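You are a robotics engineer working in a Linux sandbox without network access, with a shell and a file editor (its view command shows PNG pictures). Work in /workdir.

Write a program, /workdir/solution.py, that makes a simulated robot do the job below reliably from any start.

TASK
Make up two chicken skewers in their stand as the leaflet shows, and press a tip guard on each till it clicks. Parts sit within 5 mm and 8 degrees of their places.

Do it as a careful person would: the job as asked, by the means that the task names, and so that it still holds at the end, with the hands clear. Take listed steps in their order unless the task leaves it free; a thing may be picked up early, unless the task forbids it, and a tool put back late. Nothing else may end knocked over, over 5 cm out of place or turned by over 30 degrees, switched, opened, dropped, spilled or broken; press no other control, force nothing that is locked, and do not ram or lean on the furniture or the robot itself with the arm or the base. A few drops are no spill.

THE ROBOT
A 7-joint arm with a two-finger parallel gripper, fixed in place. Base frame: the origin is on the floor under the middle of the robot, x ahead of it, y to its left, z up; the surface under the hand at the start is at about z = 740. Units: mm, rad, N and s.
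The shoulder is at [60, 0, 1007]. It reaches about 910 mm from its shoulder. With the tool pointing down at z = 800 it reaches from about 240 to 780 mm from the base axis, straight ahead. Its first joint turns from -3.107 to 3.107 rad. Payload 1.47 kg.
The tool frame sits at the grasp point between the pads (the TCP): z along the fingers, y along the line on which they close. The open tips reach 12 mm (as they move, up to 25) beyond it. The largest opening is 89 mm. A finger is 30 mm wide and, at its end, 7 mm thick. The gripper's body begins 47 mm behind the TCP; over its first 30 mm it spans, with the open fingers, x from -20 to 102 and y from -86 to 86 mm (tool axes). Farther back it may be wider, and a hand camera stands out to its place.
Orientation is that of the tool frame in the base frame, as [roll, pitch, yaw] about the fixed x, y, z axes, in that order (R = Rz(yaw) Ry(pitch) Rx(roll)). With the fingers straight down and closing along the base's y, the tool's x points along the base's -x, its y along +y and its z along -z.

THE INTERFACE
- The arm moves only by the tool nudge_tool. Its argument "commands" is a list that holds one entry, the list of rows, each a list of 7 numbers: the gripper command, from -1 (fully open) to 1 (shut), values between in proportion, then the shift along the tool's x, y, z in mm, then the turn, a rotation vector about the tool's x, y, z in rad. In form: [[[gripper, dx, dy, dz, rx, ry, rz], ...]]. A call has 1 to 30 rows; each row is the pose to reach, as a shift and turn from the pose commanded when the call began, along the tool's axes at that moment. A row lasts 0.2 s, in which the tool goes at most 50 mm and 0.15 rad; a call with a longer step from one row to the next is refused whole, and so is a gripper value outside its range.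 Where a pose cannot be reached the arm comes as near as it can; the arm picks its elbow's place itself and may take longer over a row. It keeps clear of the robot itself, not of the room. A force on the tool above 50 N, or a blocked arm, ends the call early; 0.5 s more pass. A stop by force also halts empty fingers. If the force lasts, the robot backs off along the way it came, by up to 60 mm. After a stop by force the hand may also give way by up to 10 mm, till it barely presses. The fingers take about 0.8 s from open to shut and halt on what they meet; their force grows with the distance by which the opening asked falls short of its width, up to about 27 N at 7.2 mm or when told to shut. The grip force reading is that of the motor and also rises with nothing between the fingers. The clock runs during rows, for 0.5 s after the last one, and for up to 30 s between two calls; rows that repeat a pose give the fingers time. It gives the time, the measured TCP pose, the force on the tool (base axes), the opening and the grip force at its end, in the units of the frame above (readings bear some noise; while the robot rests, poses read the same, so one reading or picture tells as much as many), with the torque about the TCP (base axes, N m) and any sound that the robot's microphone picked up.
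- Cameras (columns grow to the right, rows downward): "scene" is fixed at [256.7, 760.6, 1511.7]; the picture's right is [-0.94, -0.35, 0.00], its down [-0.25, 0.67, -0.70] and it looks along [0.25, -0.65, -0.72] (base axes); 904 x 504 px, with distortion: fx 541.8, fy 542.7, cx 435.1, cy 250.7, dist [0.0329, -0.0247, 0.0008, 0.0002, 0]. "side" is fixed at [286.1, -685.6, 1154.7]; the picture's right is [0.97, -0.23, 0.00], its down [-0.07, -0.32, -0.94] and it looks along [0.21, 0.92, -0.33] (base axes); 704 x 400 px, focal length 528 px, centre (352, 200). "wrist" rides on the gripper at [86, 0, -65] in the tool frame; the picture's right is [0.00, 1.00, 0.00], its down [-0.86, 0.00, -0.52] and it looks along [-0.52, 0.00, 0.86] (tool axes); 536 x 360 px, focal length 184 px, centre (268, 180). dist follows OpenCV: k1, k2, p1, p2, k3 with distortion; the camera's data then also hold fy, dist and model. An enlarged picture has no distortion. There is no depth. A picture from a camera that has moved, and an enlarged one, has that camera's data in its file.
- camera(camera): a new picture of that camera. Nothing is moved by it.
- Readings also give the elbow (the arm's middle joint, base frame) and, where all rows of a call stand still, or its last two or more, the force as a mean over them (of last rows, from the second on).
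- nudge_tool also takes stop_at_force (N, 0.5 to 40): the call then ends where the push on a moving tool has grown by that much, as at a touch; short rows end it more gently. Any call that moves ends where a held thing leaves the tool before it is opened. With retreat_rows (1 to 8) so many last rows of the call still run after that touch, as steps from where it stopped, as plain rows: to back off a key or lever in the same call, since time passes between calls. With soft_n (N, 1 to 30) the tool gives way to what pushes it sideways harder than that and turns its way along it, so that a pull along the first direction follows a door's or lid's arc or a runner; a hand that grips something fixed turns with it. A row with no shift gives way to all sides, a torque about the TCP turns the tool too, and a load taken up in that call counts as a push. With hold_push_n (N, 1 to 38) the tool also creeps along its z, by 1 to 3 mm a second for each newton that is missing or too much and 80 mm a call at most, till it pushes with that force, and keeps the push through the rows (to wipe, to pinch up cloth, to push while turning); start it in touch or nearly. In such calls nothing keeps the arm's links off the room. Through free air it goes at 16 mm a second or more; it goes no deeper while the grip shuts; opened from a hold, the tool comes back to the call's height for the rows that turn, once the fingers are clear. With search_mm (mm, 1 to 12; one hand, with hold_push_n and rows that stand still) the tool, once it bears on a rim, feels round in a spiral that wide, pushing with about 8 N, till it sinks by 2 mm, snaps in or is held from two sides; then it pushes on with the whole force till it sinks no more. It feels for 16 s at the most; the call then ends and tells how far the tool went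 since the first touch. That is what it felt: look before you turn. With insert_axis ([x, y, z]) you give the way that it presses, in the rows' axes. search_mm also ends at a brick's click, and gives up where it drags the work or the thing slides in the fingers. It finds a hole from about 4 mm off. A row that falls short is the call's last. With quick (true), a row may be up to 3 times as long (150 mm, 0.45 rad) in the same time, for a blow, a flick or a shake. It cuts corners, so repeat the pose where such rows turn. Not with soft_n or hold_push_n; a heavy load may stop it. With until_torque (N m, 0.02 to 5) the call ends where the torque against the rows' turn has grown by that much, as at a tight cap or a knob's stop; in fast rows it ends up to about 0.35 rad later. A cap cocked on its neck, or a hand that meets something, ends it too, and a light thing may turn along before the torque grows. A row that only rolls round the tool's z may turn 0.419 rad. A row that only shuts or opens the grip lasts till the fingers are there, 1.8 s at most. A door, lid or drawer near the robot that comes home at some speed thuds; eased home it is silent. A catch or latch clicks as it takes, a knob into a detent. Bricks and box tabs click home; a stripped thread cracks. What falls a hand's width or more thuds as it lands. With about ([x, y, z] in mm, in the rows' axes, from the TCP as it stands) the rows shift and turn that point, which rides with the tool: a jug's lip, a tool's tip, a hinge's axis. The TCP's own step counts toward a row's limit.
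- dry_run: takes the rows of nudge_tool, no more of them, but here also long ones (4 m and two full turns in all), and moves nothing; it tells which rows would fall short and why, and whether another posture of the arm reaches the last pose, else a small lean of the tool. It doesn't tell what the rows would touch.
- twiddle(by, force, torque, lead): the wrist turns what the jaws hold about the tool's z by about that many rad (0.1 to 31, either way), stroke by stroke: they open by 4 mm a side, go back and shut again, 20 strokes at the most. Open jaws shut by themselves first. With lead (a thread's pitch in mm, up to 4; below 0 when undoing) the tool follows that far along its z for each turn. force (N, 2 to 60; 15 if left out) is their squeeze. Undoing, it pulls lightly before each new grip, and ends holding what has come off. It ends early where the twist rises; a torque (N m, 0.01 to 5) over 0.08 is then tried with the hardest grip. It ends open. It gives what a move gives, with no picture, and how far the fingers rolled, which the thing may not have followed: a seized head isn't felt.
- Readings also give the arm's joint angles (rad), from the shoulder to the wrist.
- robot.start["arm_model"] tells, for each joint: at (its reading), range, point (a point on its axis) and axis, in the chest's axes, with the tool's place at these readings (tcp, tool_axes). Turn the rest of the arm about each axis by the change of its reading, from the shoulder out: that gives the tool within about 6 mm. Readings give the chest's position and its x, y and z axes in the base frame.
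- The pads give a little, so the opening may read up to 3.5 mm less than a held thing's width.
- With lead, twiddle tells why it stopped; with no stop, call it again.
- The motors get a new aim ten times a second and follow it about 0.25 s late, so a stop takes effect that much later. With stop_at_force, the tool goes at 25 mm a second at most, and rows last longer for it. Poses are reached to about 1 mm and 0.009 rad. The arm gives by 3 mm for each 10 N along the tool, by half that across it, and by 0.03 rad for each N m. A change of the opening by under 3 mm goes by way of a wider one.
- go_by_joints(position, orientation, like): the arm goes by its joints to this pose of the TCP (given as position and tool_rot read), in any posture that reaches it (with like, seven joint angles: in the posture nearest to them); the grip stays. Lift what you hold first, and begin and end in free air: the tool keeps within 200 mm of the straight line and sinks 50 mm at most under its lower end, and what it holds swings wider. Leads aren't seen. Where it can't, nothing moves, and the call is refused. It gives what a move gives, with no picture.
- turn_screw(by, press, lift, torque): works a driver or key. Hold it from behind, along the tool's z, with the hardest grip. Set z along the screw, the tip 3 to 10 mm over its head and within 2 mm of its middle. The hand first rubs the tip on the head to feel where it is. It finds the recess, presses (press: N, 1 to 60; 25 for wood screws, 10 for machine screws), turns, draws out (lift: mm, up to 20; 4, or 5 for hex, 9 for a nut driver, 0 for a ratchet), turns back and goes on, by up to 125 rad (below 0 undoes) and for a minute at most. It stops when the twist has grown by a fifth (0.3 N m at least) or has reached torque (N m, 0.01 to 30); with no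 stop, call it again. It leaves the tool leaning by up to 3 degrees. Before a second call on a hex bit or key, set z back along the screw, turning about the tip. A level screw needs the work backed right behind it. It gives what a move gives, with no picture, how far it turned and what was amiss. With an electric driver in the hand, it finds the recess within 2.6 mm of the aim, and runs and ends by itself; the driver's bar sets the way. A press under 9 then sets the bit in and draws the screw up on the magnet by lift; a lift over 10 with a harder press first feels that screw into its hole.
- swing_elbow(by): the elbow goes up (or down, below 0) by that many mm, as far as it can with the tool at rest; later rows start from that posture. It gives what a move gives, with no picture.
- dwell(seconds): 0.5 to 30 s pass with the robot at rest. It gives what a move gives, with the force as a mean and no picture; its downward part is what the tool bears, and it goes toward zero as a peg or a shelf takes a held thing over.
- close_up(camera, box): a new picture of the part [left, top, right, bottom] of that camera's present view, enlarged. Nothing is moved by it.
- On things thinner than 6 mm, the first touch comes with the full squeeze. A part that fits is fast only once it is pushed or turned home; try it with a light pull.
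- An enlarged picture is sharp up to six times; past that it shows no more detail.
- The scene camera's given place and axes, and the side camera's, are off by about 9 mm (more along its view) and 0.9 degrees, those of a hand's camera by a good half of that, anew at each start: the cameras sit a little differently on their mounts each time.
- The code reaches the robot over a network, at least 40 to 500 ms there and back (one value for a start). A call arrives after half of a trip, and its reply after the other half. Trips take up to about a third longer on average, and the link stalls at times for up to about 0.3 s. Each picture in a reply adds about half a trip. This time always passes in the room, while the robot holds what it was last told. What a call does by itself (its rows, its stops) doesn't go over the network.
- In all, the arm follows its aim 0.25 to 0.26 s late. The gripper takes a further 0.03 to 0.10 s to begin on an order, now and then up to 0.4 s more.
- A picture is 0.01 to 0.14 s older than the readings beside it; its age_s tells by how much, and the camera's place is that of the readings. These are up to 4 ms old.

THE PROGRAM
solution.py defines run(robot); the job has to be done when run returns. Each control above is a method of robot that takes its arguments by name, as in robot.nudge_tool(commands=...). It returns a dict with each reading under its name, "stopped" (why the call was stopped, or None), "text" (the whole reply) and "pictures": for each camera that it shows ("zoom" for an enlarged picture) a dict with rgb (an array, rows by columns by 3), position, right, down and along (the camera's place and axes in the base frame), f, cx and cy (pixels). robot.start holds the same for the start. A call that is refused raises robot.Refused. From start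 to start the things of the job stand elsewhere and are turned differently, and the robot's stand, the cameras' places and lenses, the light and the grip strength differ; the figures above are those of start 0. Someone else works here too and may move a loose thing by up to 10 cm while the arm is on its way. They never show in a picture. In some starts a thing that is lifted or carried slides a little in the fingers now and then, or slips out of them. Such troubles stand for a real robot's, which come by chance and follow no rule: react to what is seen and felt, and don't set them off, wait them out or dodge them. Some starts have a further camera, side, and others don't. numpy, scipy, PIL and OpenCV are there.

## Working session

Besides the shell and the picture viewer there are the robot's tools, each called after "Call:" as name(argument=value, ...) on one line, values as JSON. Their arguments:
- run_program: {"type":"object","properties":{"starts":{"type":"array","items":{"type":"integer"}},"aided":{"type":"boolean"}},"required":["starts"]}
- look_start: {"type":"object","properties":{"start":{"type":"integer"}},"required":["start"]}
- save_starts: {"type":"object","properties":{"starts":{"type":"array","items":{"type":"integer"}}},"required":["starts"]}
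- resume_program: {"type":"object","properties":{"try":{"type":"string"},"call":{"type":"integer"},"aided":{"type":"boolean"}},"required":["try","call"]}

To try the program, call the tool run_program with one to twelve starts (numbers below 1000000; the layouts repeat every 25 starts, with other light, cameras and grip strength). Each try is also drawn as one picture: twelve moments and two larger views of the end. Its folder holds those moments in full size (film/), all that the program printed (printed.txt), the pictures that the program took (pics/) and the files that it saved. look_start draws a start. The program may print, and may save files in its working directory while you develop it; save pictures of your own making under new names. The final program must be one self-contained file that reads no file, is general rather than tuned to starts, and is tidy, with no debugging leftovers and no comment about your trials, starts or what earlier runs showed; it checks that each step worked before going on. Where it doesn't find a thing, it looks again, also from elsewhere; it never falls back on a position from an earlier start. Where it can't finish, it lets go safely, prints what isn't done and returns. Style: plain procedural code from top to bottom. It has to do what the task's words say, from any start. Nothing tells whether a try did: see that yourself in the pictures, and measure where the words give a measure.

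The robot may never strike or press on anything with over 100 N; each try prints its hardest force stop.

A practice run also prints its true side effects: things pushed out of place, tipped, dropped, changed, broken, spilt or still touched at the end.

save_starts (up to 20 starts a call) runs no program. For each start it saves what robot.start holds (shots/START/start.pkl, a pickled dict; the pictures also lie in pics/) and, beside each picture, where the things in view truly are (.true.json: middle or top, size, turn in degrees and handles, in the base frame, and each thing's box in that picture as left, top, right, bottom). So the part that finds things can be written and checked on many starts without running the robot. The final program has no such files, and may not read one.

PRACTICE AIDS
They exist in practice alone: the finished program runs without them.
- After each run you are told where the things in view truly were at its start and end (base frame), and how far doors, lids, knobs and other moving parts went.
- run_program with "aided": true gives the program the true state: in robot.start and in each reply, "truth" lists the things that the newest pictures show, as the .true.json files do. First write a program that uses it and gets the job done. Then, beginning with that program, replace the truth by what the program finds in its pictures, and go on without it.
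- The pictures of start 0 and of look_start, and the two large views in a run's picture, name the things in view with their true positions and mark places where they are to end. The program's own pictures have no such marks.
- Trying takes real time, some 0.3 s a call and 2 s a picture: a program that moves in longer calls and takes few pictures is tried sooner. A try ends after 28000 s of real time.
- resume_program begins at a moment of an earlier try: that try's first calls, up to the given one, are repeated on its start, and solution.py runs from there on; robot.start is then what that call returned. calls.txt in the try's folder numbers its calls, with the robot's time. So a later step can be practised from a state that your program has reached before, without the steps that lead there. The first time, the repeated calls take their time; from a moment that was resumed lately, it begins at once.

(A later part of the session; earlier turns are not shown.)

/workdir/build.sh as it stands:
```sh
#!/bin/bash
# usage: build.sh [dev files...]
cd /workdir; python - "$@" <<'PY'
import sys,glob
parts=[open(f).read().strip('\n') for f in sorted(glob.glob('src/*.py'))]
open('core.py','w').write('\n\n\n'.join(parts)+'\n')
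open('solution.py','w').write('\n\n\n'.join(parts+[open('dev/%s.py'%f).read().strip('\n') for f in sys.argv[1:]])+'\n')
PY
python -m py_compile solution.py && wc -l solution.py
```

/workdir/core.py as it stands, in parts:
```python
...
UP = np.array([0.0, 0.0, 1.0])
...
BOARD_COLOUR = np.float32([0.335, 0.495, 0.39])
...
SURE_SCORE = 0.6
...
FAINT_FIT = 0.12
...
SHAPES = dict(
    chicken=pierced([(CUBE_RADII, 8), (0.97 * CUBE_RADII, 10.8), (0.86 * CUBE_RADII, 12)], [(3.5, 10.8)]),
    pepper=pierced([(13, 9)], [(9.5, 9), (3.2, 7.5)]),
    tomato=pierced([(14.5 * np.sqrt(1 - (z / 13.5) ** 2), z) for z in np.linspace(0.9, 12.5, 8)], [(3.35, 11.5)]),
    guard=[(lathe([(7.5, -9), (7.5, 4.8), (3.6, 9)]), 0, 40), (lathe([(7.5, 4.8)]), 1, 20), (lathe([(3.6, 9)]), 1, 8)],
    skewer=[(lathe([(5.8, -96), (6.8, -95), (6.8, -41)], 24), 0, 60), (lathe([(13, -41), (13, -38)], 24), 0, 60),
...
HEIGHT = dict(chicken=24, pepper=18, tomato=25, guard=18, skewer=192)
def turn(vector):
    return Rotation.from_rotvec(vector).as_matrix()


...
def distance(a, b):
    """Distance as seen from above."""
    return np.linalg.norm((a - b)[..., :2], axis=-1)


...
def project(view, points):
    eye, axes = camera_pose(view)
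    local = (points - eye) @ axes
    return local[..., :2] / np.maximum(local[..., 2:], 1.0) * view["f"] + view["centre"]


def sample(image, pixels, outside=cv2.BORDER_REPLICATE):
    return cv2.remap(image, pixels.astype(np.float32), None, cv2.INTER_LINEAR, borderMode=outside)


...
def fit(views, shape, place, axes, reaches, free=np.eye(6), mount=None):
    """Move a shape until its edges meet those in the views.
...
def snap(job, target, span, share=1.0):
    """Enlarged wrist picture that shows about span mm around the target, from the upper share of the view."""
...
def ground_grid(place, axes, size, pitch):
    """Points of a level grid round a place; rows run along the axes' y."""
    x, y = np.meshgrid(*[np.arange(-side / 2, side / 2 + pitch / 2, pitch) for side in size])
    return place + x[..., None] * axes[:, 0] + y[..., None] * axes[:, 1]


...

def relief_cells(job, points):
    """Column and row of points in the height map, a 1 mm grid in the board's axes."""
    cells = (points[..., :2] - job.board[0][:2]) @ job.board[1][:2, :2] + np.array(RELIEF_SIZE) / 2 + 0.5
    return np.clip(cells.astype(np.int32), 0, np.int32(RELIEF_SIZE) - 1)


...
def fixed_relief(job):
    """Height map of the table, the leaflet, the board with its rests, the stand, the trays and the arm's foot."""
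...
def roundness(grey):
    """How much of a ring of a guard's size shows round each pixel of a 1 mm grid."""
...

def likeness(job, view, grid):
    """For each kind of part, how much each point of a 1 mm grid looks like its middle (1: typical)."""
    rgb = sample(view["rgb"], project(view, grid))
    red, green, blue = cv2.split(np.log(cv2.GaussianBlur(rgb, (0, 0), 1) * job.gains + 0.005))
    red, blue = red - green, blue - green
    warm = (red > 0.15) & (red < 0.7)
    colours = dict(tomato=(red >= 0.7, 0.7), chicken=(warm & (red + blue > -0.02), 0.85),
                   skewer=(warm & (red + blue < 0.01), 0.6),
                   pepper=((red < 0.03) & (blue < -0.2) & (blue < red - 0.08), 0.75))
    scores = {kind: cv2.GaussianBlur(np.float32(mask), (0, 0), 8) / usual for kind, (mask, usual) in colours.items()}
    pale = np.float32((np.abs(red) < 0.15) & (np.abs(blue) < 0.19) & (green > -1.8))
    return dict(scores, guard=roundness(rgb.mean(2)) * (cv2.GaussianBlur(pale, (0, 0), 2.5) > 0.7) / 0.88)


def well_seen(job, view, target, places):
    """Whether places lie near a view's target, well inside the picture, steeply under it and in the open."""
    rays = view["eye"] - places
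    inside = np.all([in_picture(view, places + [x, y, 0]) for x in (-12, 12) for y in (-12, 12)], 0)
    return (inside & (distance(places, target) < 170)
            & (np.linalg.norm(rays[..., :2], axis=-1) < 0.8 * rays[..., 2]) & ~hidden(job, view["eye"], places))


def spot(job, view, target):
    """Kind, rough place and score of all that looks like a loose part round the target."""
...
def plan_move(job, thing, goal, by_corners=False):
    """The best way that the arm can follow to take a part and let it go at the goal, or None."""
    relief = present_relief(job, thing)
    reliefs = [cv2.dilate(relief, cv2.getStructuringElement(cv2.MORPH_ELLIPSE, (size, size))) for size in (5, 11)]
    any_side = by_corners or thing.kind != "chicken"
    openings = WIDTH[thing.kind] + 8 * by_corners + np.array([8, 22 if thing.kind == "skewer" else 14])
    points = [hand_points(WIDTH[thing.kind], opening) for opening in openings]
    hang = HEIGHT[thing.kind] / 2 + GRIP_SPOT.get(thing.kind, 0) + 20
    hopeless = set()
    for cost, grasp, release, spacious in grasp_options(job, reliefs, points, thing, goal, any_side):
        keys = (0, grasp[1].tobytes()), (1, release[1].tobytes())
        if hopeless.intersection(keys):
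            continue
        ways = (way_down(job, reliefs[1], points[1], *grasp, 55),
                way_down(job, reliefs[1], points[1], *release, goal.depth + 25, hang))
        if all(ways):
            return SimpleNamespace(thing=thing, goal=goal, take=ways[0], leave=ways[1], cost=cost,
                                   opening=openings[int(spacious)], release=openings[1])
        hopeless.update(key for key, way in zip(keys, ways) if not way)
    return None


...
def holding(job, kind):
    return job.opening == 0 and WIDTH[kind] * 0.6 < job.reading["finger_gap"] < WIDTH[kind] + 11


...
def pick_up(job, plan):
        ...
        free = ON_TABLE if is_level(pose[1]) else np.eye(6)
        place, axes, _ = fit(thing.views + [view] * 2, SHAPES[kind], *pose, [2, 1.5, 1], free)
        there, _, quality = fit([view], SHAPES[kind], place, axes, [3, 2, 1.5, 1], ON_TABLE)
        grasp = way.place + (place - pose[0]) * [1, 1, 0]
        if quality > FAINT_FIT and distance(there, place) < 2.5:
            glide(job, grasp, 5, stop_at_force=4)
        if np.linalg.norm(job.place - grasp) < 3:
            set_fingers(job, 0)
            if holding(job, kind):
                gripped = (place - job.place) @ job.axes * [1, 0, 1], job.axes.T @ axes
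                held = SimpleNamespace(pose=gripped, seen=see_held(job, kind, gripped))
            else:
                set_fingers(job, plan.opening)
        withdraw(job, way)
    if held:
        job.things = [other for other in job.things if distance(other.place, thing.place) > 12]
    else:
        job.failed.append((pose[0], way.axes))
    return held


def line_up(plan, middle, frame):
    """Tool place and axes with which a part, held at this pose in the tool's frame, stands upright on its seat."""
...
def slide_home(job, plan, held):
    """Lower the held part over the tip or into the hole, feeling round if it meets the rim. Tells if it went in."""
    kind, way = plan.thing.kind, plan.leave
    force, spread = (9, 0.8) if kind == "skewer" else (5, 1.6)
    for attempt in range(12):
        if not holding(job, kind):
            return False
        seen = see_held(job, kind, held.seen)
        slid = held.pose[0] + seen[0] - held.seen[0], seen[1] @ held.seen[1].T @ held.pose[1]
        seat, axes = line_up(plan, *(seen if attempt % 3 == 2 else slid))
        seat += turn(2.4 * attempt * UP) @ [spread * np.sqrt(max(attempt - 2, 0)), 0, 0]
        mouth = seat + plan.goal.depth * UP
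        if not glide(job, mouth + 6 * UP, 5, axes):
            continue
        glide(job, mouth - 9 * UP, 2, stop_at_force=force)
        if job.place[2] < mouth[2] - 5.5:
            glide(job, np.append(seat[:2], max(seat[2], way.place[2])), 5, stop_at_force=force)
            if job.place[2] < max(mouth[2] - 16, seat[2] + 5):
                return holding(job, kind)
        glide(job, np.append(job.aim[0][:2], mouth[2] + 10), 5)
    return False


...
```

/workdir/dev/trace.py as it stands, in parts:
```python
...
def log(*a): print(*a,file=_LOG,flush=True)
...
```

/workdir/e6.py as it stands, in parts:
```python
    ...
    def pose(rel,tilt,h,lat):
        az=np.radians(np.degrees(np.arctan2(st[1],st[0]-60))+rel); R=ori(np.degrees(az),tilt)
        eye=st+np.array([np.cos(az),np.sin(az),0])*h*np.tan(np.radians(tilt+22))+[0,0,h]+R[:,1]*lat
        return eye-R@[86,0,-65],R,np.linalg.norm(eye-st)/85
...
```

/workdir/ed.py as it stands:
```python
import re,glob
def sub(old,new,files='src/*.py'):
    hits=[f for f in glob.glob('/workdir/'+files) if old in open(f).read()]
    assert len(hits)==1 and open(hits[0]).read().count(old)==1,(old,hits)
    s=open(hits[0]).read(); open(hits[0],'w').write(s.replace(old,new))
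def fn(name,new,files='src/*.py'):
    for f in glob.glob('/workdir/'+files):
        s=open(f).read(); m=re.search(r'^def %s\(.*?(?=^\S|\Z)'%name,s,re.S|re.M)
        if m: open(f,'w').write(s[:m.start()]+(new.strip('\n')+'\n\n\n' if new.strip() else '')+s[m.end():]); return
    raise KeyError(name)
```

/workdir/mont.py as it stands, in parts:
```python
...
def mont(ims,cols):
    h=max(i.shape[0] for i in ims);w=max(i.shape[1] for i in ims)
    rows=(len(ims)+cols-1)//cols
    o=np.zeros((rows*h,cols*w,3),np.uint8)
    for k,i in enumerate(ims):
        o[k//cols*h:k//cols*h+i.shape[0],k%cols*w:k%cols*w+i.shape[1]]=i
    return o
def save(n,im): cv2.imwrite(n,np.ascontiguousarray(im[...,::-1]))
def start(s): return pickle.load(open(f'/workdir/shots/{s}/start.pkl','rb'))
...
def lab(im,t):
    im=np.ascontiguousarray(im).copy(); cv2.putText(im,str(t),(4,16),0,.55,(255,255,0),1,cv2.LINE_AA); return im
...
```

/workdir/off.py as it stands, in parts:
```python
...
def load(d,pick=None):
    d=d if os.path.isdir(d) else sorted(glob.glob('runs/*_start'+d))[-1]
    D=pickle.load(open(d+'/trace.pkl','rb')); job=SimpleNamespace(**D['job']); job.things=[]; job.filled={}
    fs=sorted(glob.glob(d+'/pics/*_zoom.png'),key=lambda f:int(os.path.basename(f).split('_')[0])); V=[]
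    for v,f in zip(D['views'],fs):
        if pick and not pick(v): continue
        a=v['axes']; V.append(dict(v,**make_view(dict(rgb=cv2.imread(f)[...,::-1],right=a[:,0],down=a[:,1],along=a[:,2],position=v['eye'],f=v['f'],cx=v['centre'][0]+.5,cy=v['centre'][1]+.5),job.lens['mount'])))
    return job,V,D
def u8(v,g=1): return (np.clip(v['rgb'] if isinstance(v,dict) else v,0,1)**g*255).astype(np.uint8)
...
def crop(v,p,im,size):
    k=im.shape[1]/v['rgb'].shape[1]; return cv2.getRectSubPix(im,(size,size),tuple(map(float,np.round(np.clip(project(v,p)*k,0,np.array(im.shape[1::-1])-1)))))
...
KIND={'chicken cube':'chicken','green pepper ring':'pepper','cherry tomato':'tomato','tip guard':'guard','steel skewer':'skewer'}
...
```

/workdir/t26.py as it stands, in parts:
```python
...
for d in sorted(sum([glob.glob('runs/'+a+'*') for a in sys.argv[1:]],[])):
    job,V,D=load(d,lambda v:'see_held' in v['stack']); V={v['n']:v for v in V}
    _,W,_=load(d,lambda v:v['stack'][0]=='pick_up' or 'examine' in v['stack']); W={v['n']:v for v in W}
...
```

```bash
cd /workdir && python - <<'E'
from ed import *
fn('see_held','''
def see_held(job, kind, guess, downs=()):
    """Pose of the held part in the tool's frame as a picture shows it, or None if it isn't to be seen near the guess.

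    downs are the directions, in the tool's frame, in which its weight may have made it slide.
    """
    place, axes = job.place + job.axes @ guess[0], job.axes @ guess[1]
    views, across = [snap(job, place, HEIGHT[kind] + 50)], job.axes[:, 1]
    level, plumb = (0.06, 0.3) if downs else (0.15, 0.06)
    free = block_diag([level * np.cross(across, UP), 0.1 * across, plumb * UP], job.axes.T * [[0.03], [0.1], [0.03]])
    starts = [(place + slide * job.axes @ down, turn(angle * across) @ axes)
              for down, slide, angle in product(downs, (0, 4, 8, 12), (-0.1, 0, 0.1))]
    fits = [fit(views, SHAPES[kind], *start, [3, 2, 1.5, 1, 1], free) for start in [(place, axes)] + starts]
    place, axes, quality = max(fits, key=lambda entry: entry[2] + 0.1 * (entry is fits[0]))
    return ((place - job.place) @ job.axes, job.axes.T @ axes) if quality > FAINT_FIT else None
''')
sub('''            if holding(job, kind):
                gripped = (place - job.place) @ job.axes * [1, 0, 1], job.axes.T @ axes
                held = SimpleNamespace(pose=gripped, seen=see_held(job, kind, gripped))
            else:
''','''            gripped = (place - job.place) @ job.axes * [1, 0, 1], job.axes.T @ axes
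            seen = holding(job, kind) and see_held(job, kind, gripped)
            if seen:
                held = SimpleNamespace(pose=gripped, seen=seen)
            else:
''')
sub('''    force, spread = (9, 0.8) if kind == "skewer" else (5, 1.6)
    for attempt in range(12):''','''    force, spread = (9, 0.9) if kind == "skewer" else (5, 1.2)
    for attempt in range(10):''')
sub('''        seen = see_held(job, kind, held.seen)
        slid = held.pose[0] + seen[0] - held.seen[0], seen[1] @ held.seen[1].T @ held.pose[1]
        seat, axes = line_up(plan, *(seen if attempt % 3 == 2 else slid))
        seat += turn(2.4 * attempt * UP) @ [spread * np.sqrt(max(attempt - 2, 0)), 0, 0]
''','''        seen = see_held(job, kind, held.seen, [-plan.take.axes[2], -way.axes[2]]) or held.seen
        seat, axes = line_up(plan, held.pose[0] + seen[0] - held.seen[0], seen[1] @ held.seen[1].T @ held.pose[1])
        seat += turn(2.4 * attempt * UP) @ [spread * np.sqrt(attempt), 0, 0]
''')
E
./build.sh trace full; cat > t29.py <<'E'
from t27 import *
E={}
for h in H:
    if len(h['views'])<2: continue
    a,b=map(rev,h['views'][:2]); k=h['kind']
    hx=np.cross(b['R'][:,1],UP); M=np.array([hx,b['R'][:,1],UP])@b['R']
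    ang=lambda F: np.degrees(np.arcsin((M@F[:,2])[0]))*np.sign((M@F[:,2])[2])
    core.snap=lambda *x:a; r=see_held(SimpleNamespace(place=a['p'],axes=a['R']),k,h['pose'])
    if not r: print('reject',h['run'],a['n'],k); continue
    core.snap=lambda *x:b; s=see_held(SimpleNamespace(place=b['p'],axes=b['R']),k,r,[-a['R'][2],-b['R'][2]])
    if not s: print('unclear',h['run'],b['n'],k); s=r
    e=M@(h['pose'][0]+s[0]-r[0]-b['true']); E.setdefault(k,[]).append([e[0],e[2],ang(s[1]@r[1].T@h['pose'][1]) if b['tilt']%180==0 else 0])
    if k!='skewer': E.setdefault(h['run'],[]).append([e[0]])
for key in sorted(E):
    e=np.array(E[key])
    if e.shape[1]>1: print('\n',key,'rms',np.sqrt((e**2).mean(0)),'max',np.abs(e).max(0),end='')
    else: print(key,'%.1f/%.1f'%(e.mean(),e.std()),end='; ')
E
python t29.py; cat > t30.py <<'E'
from off import *
for d in sorted(glob.glob('runs/02*')):
    print(d[-3:],pickle.load(open(d+'/trace.pkl','rb'))['job']['gains'],end='; ')
job,V,D=load('128',lambda v:'survey' in v['stack'])
save('v/a.png',mont([lab(u8(v),v['n']) for v in V[2:11]],3))
E
echo; python t30.py
```

```text
1194 solution.py
reject 102 73 pepper
unclear 109 178 guard
unclear 117 74 pepper
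reject 121 54 chicken
101 0.2/0.8; 102 0.4/1.1; 103 0.0/0.5; 105 -0.1/0.8; 106 -0.4/0.9; 107 -0.3/0.5; 108 -0.6/0.8; 109 0.0/0.7; 110 0.4/0.7; 111 -0.1/1.0; 112 -0.2/1.2; 113 -0.1/0.7; 114 0.1/0.4; 115 -0.1/0.5; 116 0.4/0.5; 117 -0.2/0.9; 118 -0.5/0.7; 119 -0.5/0.9; 120 -0.0/0.7; 121 -0.4/0.9; 122 -0.3/0.9; 128 -0.2/0.1; 
 chicken rms [0.87 1.22 1.51] max [2.43 3.56 6.93]
 guard rms [0.8  0.95 0.21] max [1.69 2.12 0.52]
 pepper rms [0.84 1.47 1.3 ] max [1.86 3.85 5.97]
 skewer rms [0.77 0.48 0.71] max [3.4  1.06 1.79]
 tomato rms [0.81 0.91 1.76] max [2.24 2.68 5.96]
101 [1.08 1.15 1.27]; 102 [1.15 1.19 1.23]; 103 [1.15 1.17 1.2 ]; 105 [1.16 1.15 1.15]; 106 [1.19 1.11 1.14]; 107 [1.02 1.   1.03]; 108 [1.12 1.1  1.14]; 109 [0.89 0.88 0.91]; 110 [1.2  1.21 1.29]; 114 [1.01 1.08 1.17]; 111 [1.13 1.11 1.13]; 112 [1.27 1.21 1.24]; 113 [1.22 1.2  1.25]; 115 [1.29 1.31 1.36]; 116 [1.   0.98 0.99]; 117 [1.14 1.14 1.2 ]; 118 [0.94 1.01 1.1 ]; 119 [1.06 1.05 1.05]; 120 [1.15 1.17 1.24]; 121 [1.1  1.16 1.19]; 122 [1.12 1.15 1.2 ]; 128 [0.72 0.77 0.8 ]; 
```

View /workdir/v/a.png

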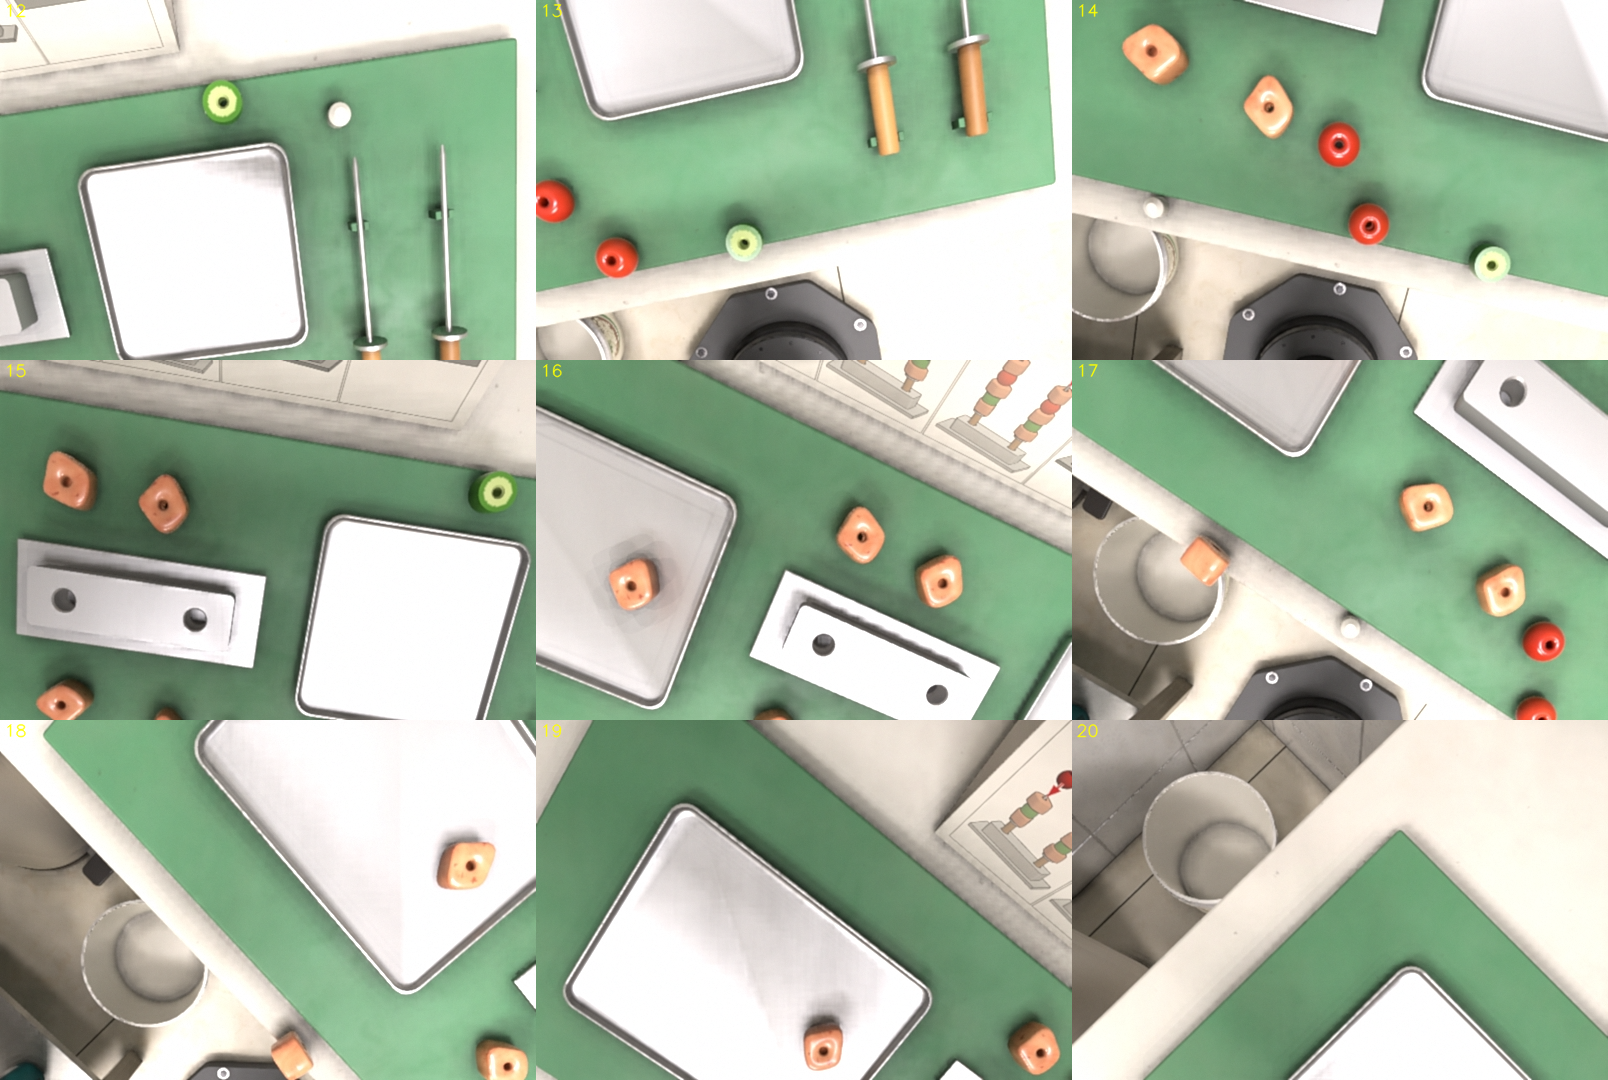

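Call:
save_starts(starts=[40,41,42,43,44,45,46,47,48,49,50,51,52,53,54,55,56,57,58,59])

```text
shots/40: start.pkl, pics/000_scene.true.json, pics/000_wrist.true.json, pics/000_side.true.json
shots/41: start.pkl, pics/000_scene.true.json, pics/000_wrist.true.json, pics/000_side.true.json
shots/42: start.pkl, pics/000_scene.true.json, pics/000_wrist.true.json, pics/000_side.true.json
shots/43: start.pkl, pics/000_scene.true.json, pics/000_wrist.true.json, pics/000_side.true.json
shots/44: start.pkl, pics/000_scene.true.json, pics/000_wrist.true.json, pics/000_side.true.json
shots/45: start.pkl, pics/000_scene.true.json, pics/000_wrist.true.json, pics/000_side.true.json
shots/46: start.pkl, pics/000_scene.true.json, pics/000_wrist.true.json, pics/000_side.true.json
shots/47: start.pkl, pics/000_scene.true.json, pics/000_wrist.true.json, pics/000_side.true.json
shots/48: start.pkl, pics/000_scene.true.json, pics/000_wrist.true.json, pics/000_side.true.json
shots/49: start.pkl, pics/000_scene.true.json, pics/000_wrist.true.json, pics/000_side.true.json
shots/50: start.pkl, pics/000_scene.true.json, pics/000_wrist.true.json, pics/000_side.true.json
shots/51: start.pkl, pics/000_scene.true.json, pics/000_wrist.true.json, pics/000_side.true.json
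shots/52: start.pkl, pics/000_scene.true.json, pics/000_wrist.true.json, pics/000_side.true.json
shots/53: start.pkl, pics/000_scene.true.json, pics/000_wrist.true.json, pics/000_side.true.json
shots/54: start.pkl, pics/000_scene.true.json, pics/000_wrist.true.json, pics/000_side.true.json
shots/55: start.pkl, pics/000_scene.true.json, pics/000_wrist.true.json, pics/000_side.true.json
shots/56: start.pkl, pics/000_scene.true.json, pics/000_wrist.true.json, pics/000_side.true.json
shots/57: start.pkl, pics/000_scene.true.json, pics/000_wrist.true.json, pics/000_side.true.json
shots/58: start.pkl, pics/000_scene.true.json, pics/000_wrist.true.json, pics/000_side.true.json
shots/59: start.pkl, pics/000_scene.true.json, pics/000_wrist.true.json, pics/000_side.true.json
```

Call:
save_starts(starts=[60,61,62,63,64,65,66,67,68,69,70,71,72,73,74,75,76,77,78,79])

```text
shots/60: start.pkl, pics/000_scene.true.json, pics/000_wrist.true.json, pics/000_side.true.json
shots/61: start.pkl, pics/000_scene.true.json, pics/000_wrist.true.json, pics/000_side.true.json
shots/62: start.pkl, pics/000_scene.true.json, pics/000_wrist.true.json, pics/000_side.true.json
shots/63: start.pkl, pics/000_scene.true.json, pics/000_wrist.true.json, pics/000_side.true.json
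shots/64: start.pkl, pics/000_scene.true.json, pics/000_wrist.true.json, pics/000_side.true.json
shots/65: start.pkl, pics/000_scene.true.json, pics/000_wrist.true.json, pics/000_side.true.json
shots/66: start.pkl, pics/000_scene.true.json, pics/000_wrist.true.json, pics/000_side.true.json
shots/67: start.pkl, pics/000_scene.true.json, pics/000_wrist.true.json, pics/000_side.true.json
shots/68: start.pkl, pics/000_scene.true.json, pics/000_wrist.true.json, pics/000_side.true.json
shots/69: start.pkl, pics/000_scene.true.json, pics/000_wrist.true.json, pics/000_side.true.json
shots/70: start.pkl, pics/000_scene.true.json, pics/000_wrist.true.json, pics/000_side.true.json
shots/71: start.pkl, pics/000_scene.true.json, pics/000_wrist.true.json, pics/000_side.true.json
shots/72: start.pkl, pics/000_scene.true.json, pics/000_wrist.true.json, pics/000_side.true.json
shots/73: start.pkl, pics/000_scene.true.json, pics/000_wrist.true.json, pics/000_side.true.json
shots/74: start.pkl, pics/000_scene.true.json, pics/000_wrist.true.json, pics/000_side.true.json
shots/75: start.pkl, pics/000_scene.true.json, pics/000_wrist.true.json, pics/000_side.true.json
shots/76: start.pkl, pics/000_scene.true.json, pics/000_wrist.true.json, pics/000_side.true.json
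shots/77: start.pkl, pics/000_scene.true.json, pics/000_wrist.true.json, pics/000_side.true.json
shots/78: start.pkl, pics/000_scene.true.json, pics/000_wrist.true.json, pics/000_side.true.json
shots/79: start.pkl, pics/000_scene.true.json, pics/000_wrist.true.json, pics/000_side.true.json
```

Call:
save_starts(starts=[80,81,82,83,84,85,86,87,88,89,90,91,92,93,94,95,96,109,115,128])

```text
shots/80: start.pkl, pics/000_scene.true.json, pics/000_wrist.true.json, pics/000_side.true.json
shots/81: start.pkl, pics/000_scene.true.json, pics/000_wrist.true.json, pics/000_side.true.json
shots/82: start.pkl, pics/000_scene.true.json, pics/000_wrist.true.json, pics/000_side.true.json
shots/83: start.pkl, pics/000_scene.true.json, pics/000_wrist.true.json, pics/000_side.true.json
shots/84: start.pkl, pics/000_scene.true.json, pics/000_wrist.true.json, pics/000_side.true.json
shots/85: start.pkl, pics/000_scene.true.json, pics/000_wrist.true.json, pics/000_side.true.json
shots/86: start.pkl, pics/000_scene.true.json, pics/000_wrist.true.json, pics/000_side.true.json
shots/87: start.pkl, pics/000_scene.true.json, pics/000_wrist.true.json, pics/000_side.true.json
shots/88: start.pkl, pics/000_scene.true.json, pics/000_wrist.true.json, pics/000_side.true.json
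shots/89: start.pkl, pics/000_scene.true.json, pics/000_wrist.true.json, pics/000_side.true.json
shots/90: start.pkl, pics/000_scene.true.json, pics/000_wrist.true.json, pics/000_side.true.json
shots/91: start.pkl, pics/000_scene.true.json, pics/000_wrist.true.json, pics/000_side.true.json
shots/92: start.pkl, pics/000_scene.true.json, pics/000_wrist.true.json, pics/000_side.true.json
shots/93: start.pkl, pics/000_scene.true.json, pics/000_wrist.true.json, pics/000_side.true.json
shots/94: start.pkl, pics/000_scene.true.json, pics/000_wrist.true.json, pics/000_side.true.json
shots/95: start.pkl, pics/000_scene.true.json, pics/000_wrist.true.json, pics/000_side.true.json
shots/96: start.pkl, pics/000_scene.true.json, pics/000_wrist.true.json, pics/000_side.true.json
shots/109: start.pkl, pics/000_scene.true.json, pics/000_wrist.true.json, pics/000_side.true.json
shots/115: start.pkl, pics/000_scene.true.json, pics/000_wrist.true.json, pics/000_side.true.json
shots/128: start.pkl, pics/000_scene.true.json, pics/000_wrist.true.json, pics/000_side.true.json
```

```bash
cd /workdir && python - <<'E'
from ed import *
sub('''    starts = [(place + slide * job.axes @ down, turn(angle * across) @ axes)
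              for down, slide, angle in product(downs, (0, 4, 8, 12), (-0.1, 0, 0.1))]
    fits = [fit(views, SHAPES[kind], *start, [3, 2, 1.5, 1, 1], free) for start in [(place, axes)] + starts]
''','''    starts = [place] + [place + slide * job.axes @ down for down in downs for slide in (3, 6, 9, 12)]
    fits = [fit(views, SHAPES[kind], start, axes, [3, 2, 1.5, 1, 1], free) for start in starts]
''')
E
./build.sh trace full; python t29.py | tail -5; echo; cat > t31.py <<'E'
from off import *
from mont import start
R=[]
for d in glob.glob('shots/*'):
    s=int(os.path.basename(d)); rgb=start(s)['pictures']['wrist']['rgb'].astype(np.float32)/255
    h,sa,_=cv2.split(cv2.cvtColor(cv2.GaussianBlur(rgb,(0,0),1),cv2.COLOR_RGB2HSV)); g=(h>105)&(h<175)&(sa>.2)
    if g.sum()>500: R.append((s,*np.median(rgb[g],0)/BOARD_COLOUR))
R=np.array(R); R=R[R[:,2].argsort()]
print(len(R),' '.join('%d:%.2f'%(r[0],r[2]) for r in R[list(range(8))+list(range(-14,0))]))
c=np.log(R[:,1]/R[:,3]); print(' '.join('%d:%.2f'%(R[i,0],c[i]) for i in c.argsort()[[0,1,2,3,-4,-3,-2,-1]]))
E
python t31.py
```

```text
1193 solution.py
 chicken rms [0.87 1.21 0.63] max [2.43 4.14 2.07]
 guard rms [0.8  0.95 0.21] max [1.69 2.12 0.52]
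 pepper rms [0.85 1.43 0.38] max [1.86 3.38 1.04]
 skewer rms [0.57 0.47 0.66] max [1.35 1.06 1.43]
 tomato rms [0.81 0.85 0.28] max [2.24 2.27 0.87]
100 86:0.74 69:0.79 88:0.81 77:0.82 49:0.82 13:0.82 79:0.83 2:0.85 30:1.09 72:1.09 76:1.10 19:1.10 35:1.11 1:1.11 26:1.12 62:1.12 109:1.15 39:1.16 32:1.18 10:1.20 3:1.28 128:1.29
28:-0.12 38:-0.12 20:-0.12 74:-0.11 41:0.16 56:0.16 37:0.18 10:0.24
```

```bash
cd /workdir && grep -n "def see_held" -A16 src/70_act.py | cut -c1-130 && cat > t32.py <<'E'
"""spotting on survey views against truth; argument: brightness to scale to (0: as is)"""
from off import *
from collections import Counter
want=float(sys.argv[1]); S={}; miss=Counter(); false=Counter()
for d in sorted(glob.glob('runs/02[01]*')):
    job,V,D=load(d,lambda v:'scan' in v['stack'] and v['call']<56); job.ground=fixed_relief(job)
    k=max(want*job.gains[1],1) if want>1 else (want*job.gains[1] if want else 1); job.gains=job.gains/k
    for v in V:
        v['rgb']=np.clip(v['rgb']*np.float32(k),0,1); F=spot(job,v,v['target']); used=set()
        for t in D['truth0']:
            kind=KIND.get(t['name'])
            if not kind: continue
            c=np.array(t['centre'])
            if kind=='skewer': c=c-68*job.board[1][:,0]
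            ray=c-v['eye']; c=v['eye']+ray*(job.board[0][2]+8-v['eye'][2])/ray[2]
            hit=[f for f in F if f.kind==kind and distance(f.place,c)<(28 if kind=='skewer' else 14)]; used|={id(f) for f in hit}
            if not all(well_seen(job,v,v['target'],c+[x,y,0]) for x in(-15,15) for y in(-15,15)): continue
            S.setdefault(kind,[]).append(max([f.score for f in hit],default=0))
            if not hit: miss[d[-3:]+kind[:2]]+=1
        for f in F:
            if id(f) not in used and f.score>=SURE_SCORE: false[f.kind[:2]+(d[-3:] if f.kind!='guard' else '')]+=1
print(want,{k[:2]:(len(s),np.percentile(s,[3,10,50,100]).round(2).tolist()) for k,s in S.items()}); print(' miss',dict(miss)); print(' false',dict(false))
E
export OMP_NUM_THREADS=1; (python t32.py 0 > /tmp/o1 & python t32.py 1.45 > /tmp/o2; wait; cat /tmp/o1 /tmp/o2)
```

```text
61:def see_held(job, kind, guess, downs=()):
62-    """Pose of the held part in the tool's frame as a picture shows it, or None if it isn't to be seen near the guess.
63-
64-    downs are the directions, in the tool's frame, in which its weight may have made it slide.
65-    """
66-    place, axes = job.place + job.axes @ guess[0], job.axes @ guess[1]
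67-    views, across = [snap(job, place, HEIGHT[kind] + 50)], job.axes[:, 1]
68-    level, plumb = (0.06, 0.3) if downs else (0.15, 0.06)
69-    free = block_diag([level * np.cross(across, UP), 0.1 * across, plumb * UP], job.axes.T * [[0.03], [0.1], [0.03]])
70-    starts = [place] + [place + slide * job.axes @ down for down in downs for slide in (3, 6, 9, 12)]
71-    fits = [fit(views, SHAPES[kind], start, axes, [3, 2, 1.5, 1, 1], free) for start in starts]
72-    place, axes, quality = max(fits, key=lambda entry: entry[2] + 0.1 * (entry is fits[0]))
73-    return ((place - job.place) @ job.axes, job.axes.T @ axes) if quality > FAINT_FIT else None
74-
75-
76-def pick_up(job, plan):
77-    """Take the planned part and lift it.
0.0 {'sk': (129, [0.85, 0.97, 1.01, 1.08]), 'pe': (80, [0.6, 0.68, 0.97, 1.1]), 'gu': (76, [0.0, 0.59, 0.97, 1.04]), 'to': (73, [0.85, 0.91, 1.03, 1.11]), 'ch': (195, [0.66, 0.98, 1.02, 1.09])}
 miss {'106gu': 1, '108gu': 1, '109gu': 1, '110gu': 1, '128ch': 6, '128pe': 1}
 false {'gu': 12, 'sk128': 5}
1.45 {'sk': (129, [0.0, 0.51, 0.96, 1.05]), 'pe': (80, [0.0, 0.0, 0.72, 1.1]), 'gu': (76, [0.0, 0.0, 0.95, 1.04]), 'to': (73, [0.77, 0.82, 0.95, 1.08]), 'ch': (195, [0.0, 0.0, 0.5, 1.09])}
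 miss {'101sk': 2, '101ch': 3, '102ch': 8, '103ch': 5, '103pe': 1, '105pe': 3, '105ch': 7, '106gu': 3, '106pe': 1, '106ch': 2, '106sk': 1, '107ch': 3, '107pe': 1, '108gu': 1, '108ch': 3, '109pe': 1, '109ch': 3, '109gu': 1, '110sk': 1, '110ch': 5, '110gu': 1, '114sk': 2, '114gu': 2, '114pe': 2, '114ch': 6, '111sk': 1, '111ch': 4, '112pe': 1, '112ch': 4, '113gu': 2, '113ch': 4, '113pe': 1, '115sk': 1, '115pe': 1, '115gu': 2, '115ch': 6, '117ch': 3, '118ch': 6, '119ch': 1, '120sk': 1, '120ch': 4, '121ch': 6, '121gu': 1, '121pe': 1, '122ch': 6, '128sk': 2, '128ch': 8, '128pe': 1, '128gu': 1}
 false {'sk101': 3, 'sk102': 1, 'gu': 12, 'sk103': 3, 'sk105': 3, 'sk106': 1, 'sk107': 2, 'sk108': 1, 'sk109': 4, 'sk114': 3, 'sk111': 5, 'sk112': 3, 'sk113': 1, 'sk115': 2, 'sk116': 2, 'sk117': 2, 'sk118': 4, 'sk120': 3, 'sk121': 5, 'sk122': 3, 'sk128': 1}
```

```bash
cd /workdir && python - <<'E'
from ed import *
fn('likeness','''
def likeness(job, view, grid):
    """For each kind of part, how much each point of a 1 mm grid looks like its middle (1: typical)."""
    rgb = sample(view["rgb"], project(view, grid))
    smooth = cv2.GaussianBlur(rgb, (0, 0), 1)
    red, green, blue = cv2.split(np.log(smooth * job.gains + 0.005))
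    red, blue = red - green, blue - green
    glaring = (smooth.max(2) > 0.96) & (smooth[..., 2] < 0.9) & (blue < -0.12)
    warm = ((red > 0.15) | glaring & (smooth[..., 0] > smooth[..., 1] + 0.01) & (red - blue > 0.2)) & (red < 0.7)
    whole = cv2.morphologyEx(np.uint8(warm), cv2.MORPH_CLOSE, disc(13))
    stout = cv2.dilate(cv2.erode(whole, disc(21)), disc(33)) > 0
    colours = dict(tomato=(red >= 0.7, 0.7), chicken=(warm & (stout | (red + blue > -0.02)), 0.85),
                   skewer=(warm & ~stout & (red + blue < 0.01), 0.6),
                   pepper=(~warm & (glaring | (blue < -0.2)) & (red < 0.03) & (blue < red - 0.02), 0.8))
    scores = {kind: cv2.GaussianBlur(np.float32(mask), (0, 0), 8) / usual for kind, (mask, usual) in colours.items()}
    pale = np.float32((np.abs(red) < 0.15) & (np.abs(blue) < 0.19) & (green > -1.8))
    return dict(scores, guard=roundness(rgb.mean(2)) * (cv2.GaussianBlur(pale, (0, 0), 2.5) > 0.7) / 0.88)
''')
sub('''def relief_cells(job, points):''','''def disc(size):
    return cv2.getStructuringElement(cv2.MORPH_ELLIPSE, (size, size))


def relief_cells(job, points):''')
sub('cv2.dilate(relief, cv2.getStructuringElement(cv2.MORPH_ELLIPSE, (size, size)))','cv2.dilate(relief, disc(size))')
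E
./build.sh trace full; export OMP_NUM_THREADS=1; ( (python t32.py 0; python t32.py 0.6) > /tmp/o1 & (python t32.py 1.45; python t32.py 1.3) > /tmp/o2; wait; cat /tmp/o1 /tmp/o2)
```

```text
1201 solution.py
0.0 {'sk': (129, [0.89, 0.97, 1.01, 1.08]), 'pe': (80, [0.6, 0.71, 0.96, 1.06]), 'gu': (76, [0.0, 0.59, 0.97, 1.04]), 'to': (73, [0.85, 0.91, 1.03, 1.11]), 'ch': (195, [0.98, 1.02, 1.04, 1.09])}
 miss {'106gu': 1, '108gu': 1, '109gu': 1, '110gu': 1}
 false {'gu': 12}
0.6 {'sk': (129, [0.85, 0.97, 1.01, 1.08]), 'pe': (80, [0.59, 0.69, 0.96, 1.06]), 'gu': (76, [0.0, 0.59, 0.98, 1.04]), 'to': (73, [0.85, 0.91, 1.03, 1.11]), 'ch': (195, [0.92, 1.02, 1.04, 1.09])}
 miss {'106gu': 1, '108gu': 1, '109gu': 1, '110gu': 1, '128pe': 1, '128ch': 1}
 false {'gu': 11}
1.45 {'sk': (129, [0.86, 0.97, 1.01, 1.08]), 'pe': (80, [0.0, 0.0, 0.88, 1.06]), 'gu': (76, [0.0, 0.0, 0.95, 1.04]), 'to': (73, [0.77, 0.82, 0.95, 1.08]), 'ch': (195, [0.68, 0.77, 0.94, 1.09])}
 miss {'103pe': 1, '105pe': 1, '106gu': 3, '106pe': 1, '108gu': 1, '109gu': 1, '110gu': 1, '114gu': 2, '114pe': 2, '112pe': 1, '113gu': 2, '113pe': 1, '115pe': 1, '115gu': 2, '121gu': 1, '128pe': 1, '128gu': 1}
 false {'gu': 12}
1.3 {'sk': (129, [0.91, 0.97, 1.01, 1.08]), 'pe': (80, [0.2, 0.71, 0.95, 1.06]), 'gu': (76, [0.0, 0.0, 0.96, 1.04]), 'to': (73, [0.84, 0.87, 0.99, 1.09]), 'ch': (195, [0.82, 0.88, 1.0, 1.09])}
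 miss {'106gu': 2, '106pe': 1, '108gu': 1, '109gu': 1, '114gu': 1, '113pe': 1, '113gu': 1, '115pe': 1, '115gu': 2, '121gu': 1}
 false {'gu': 12}
```

```bash
cd /workdir && python - <<'E'
s=open('t32.py').read()
s=s.replace("            if not hit: miss","            if S[kind][-1]<.65: ims.append(lab(cv2.resize(crop(v,c,u8(v),80),None,fx=2.4,fy=2.4,interpolation=cv2.INTER_CUBIC),d[-3:]+' %.2f'%S[kind][-1]))\n            if not hit: miss").replace("S={};","S={}; ims=[];")+"save('v/a.png',mont(ims,8))\n"
open('t32.py','w').write(s)
E
python t32.py 1.3 >/dev/null
```

```text
(no output)
```

View /workdir/v/a.png

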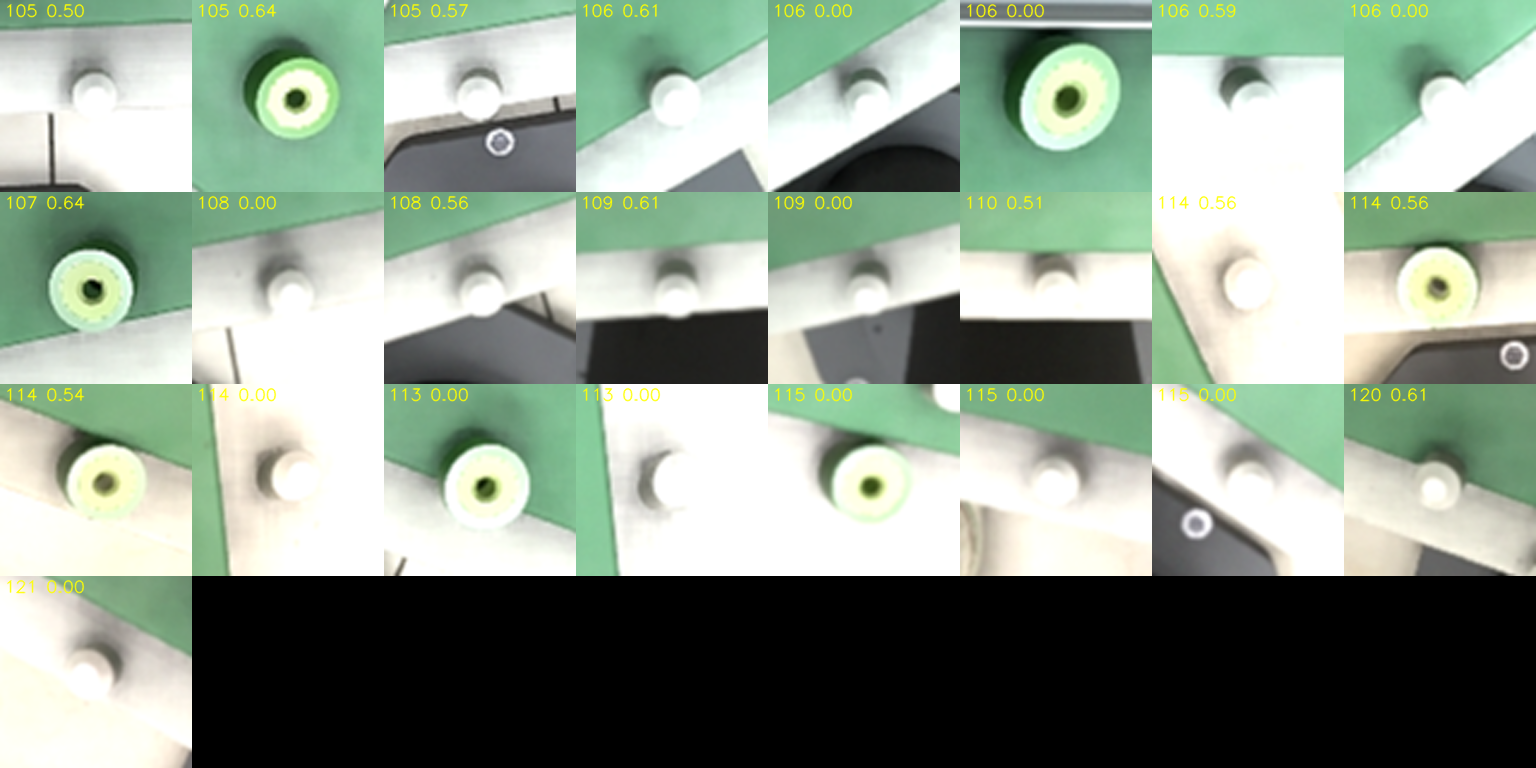

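```bash
cd /workdir && grep -h "^pose guard" runs/02[01]*/trace.txt | python -c "
import sys,re,numpy as np
T=[];F=[]
for l in sys.stdin:
    q=float(re.search(r' q(-?[\d.]+)',l).group(1)); m=re.search(r'd\[(.*?)\]',l); z=float(re.findall(r'\[(.*?)\]',l)[1].split()[2])
    ok=m and np.linalg.norm(np.array(m.group(1).split(),float))<8
    if ok and z<755: T.append(q)
    elif not ok: F.append(q)
print('true on table',sorted(T)); print('false',sorted(F))"
cat > t33.py <<'E'
"""cache guard grids of survey views"""
from off import *
out=[]
for d in sorted(glob.glob('runs/02[01]*')):
    job,V,D=load(d,lambda v:'scan' in v['stack']); job.ground=fixed_relief(job)
    for v in V:
        G=[np.array(t['centre']) for t in (D['truth0'] if v['call']<56 else v['truth']) if t['name']=='tip guard']
        if v['call']>=56 and not any(g[2]<755 for g in G): continue
        job.filled={} if v['call']<56 else {0:1,1:1}
        grid=ground_grid(np.append(v['target'][:2],job.board[0][2]+8),job.board[1],(380,380),1)
        B=(grid-job.board[0])@job.board[1]; x,y=B[...,0],B[...,1]
        ok=well_seen(job,v,v['target'],grid)&(x>-200)&(x<np.where(abs(y)<290,190,280))&(abs(y)<520)
        T=[]
        for c in G:
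            ray=c-v['eye']; p=v['eye']+ray*(job.board[0][2]+8-v['eye'][2])/ray[2]; T.append((((p-grid[0,0])@job.board[1])[:2],c[2]))
        L=likeness(job,v,grid); other=cv2.dilate(np.max([s for k,s in L.items() if k!='guard'],0),disc(31))>.55
        out.append(dict(run=d[-3:],n=v['n'],rgb=u8(sample(v['rgb'],project(v,grid))),ok=ok&~other,T=T,origin=B[0,0],gains=job.gains))
pickle.dump(out,open('/tmp/gg.pkl','wb')); print(len(out))
E
python t33.py; cat > t34.py <<'E'
from off import *
GG=pickle.load(open('/tmp/gg.pkl','rb'))
def base(rgb,g):
    red,green,blue=cv2.split(np.log(cv2.GaussianBlur(rgb,(0,0),1)*g+.005)); red,blue=red-green,blue-green
    pale=np.float32((np.abs(red)<.15)&(np.abs(blue)<.19)&(green>-1.8))
    return roundness(rgb.mean(2))*(cv2.GaussianBlur(pale,(0,0),2.5)>.7)/.88,pale
def test(f,want,show=False):
    TS=[];FS=[]
    for e in GG:
        k=max(want*e['gains'][1],1); rgb=np.clip(e['rgb']*np.float32(k/255),0,1); s=f(rgb,e['gains']/np.float32(k))
        P=np.argwhere((s>.3)&(s==cv2.dilate(s,np.ones((19,19))))&e['ok'])[:,::-1]; sc=s[P[:,1],P[:,0]]; used=np.zeros(len(P),bool)
        for p,z in e['T']:
            dd=np.linalg.norm(P-p,axis=1); used|=dd<19; i=np.clip(p.astype(int),10,370)
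            if z<755 and e['ok'][i[1]-9:i[1]+9,i[0]-9:i[0]+9].all(): TS.append(sc[dd<12].max(initial=0))
        FS+=[(q,e,p) for q,p in zip(sc[~used],P[~used])]
    q=np.array([f[0] for f in FS])
    print(want,len(TS),' '.join('%.2f: hit%.2f false/view%.2f |'%(t,np.mean(np.array(TS)>t),(q>t).sum()/len(GG)) for t in (.4,.45,.5,.55,.6,.7)))
    if show: save('v/a.png',mont([lab(cv2.resize(cv2.getRectSubPix(e['rgb'],(50,50),tuple(map(float,p))),None,fx=2.4,fy=2.4),'%.2f'%q) for q,e,p in sorted(FS,key=lambda f:-f[0])[:144:4]],12))
if __name__=='__main__':
    test(lambda *a:base(*a)[0],0,True); test(lambda *a:base(*a)[0],1.3)
E
python t34.py
```

```text
true on table [0.22, 0.28, 0.28, 0.32, 0.36, 0.37, 0.37, 0.43, 0.45, 0.47, 0.48, 0.5, 0.53]
false [-0.06, -0.05, 0.07]
740
Still running in the background as job /tmp/bash_jobs.1000/c3f9dd07536f (pid 5952).
```

View /workdir/v/a.png

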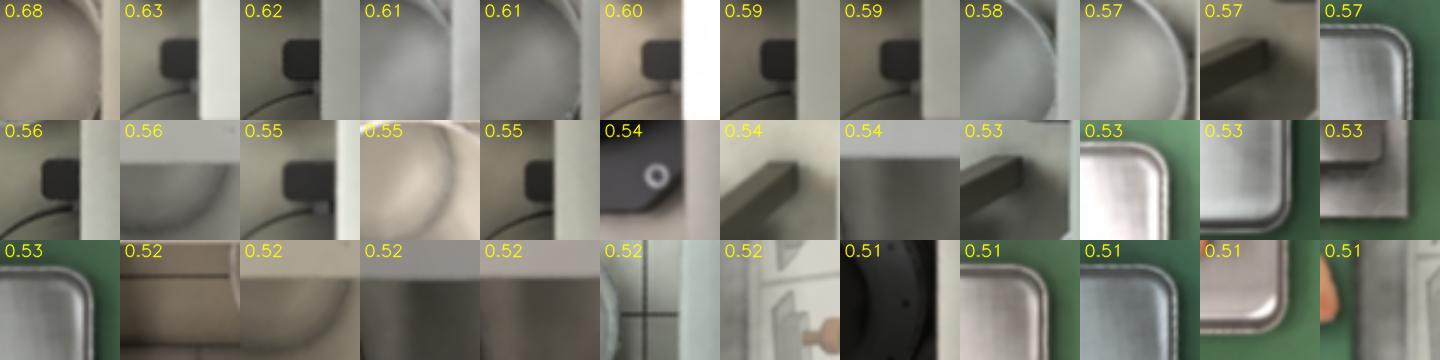

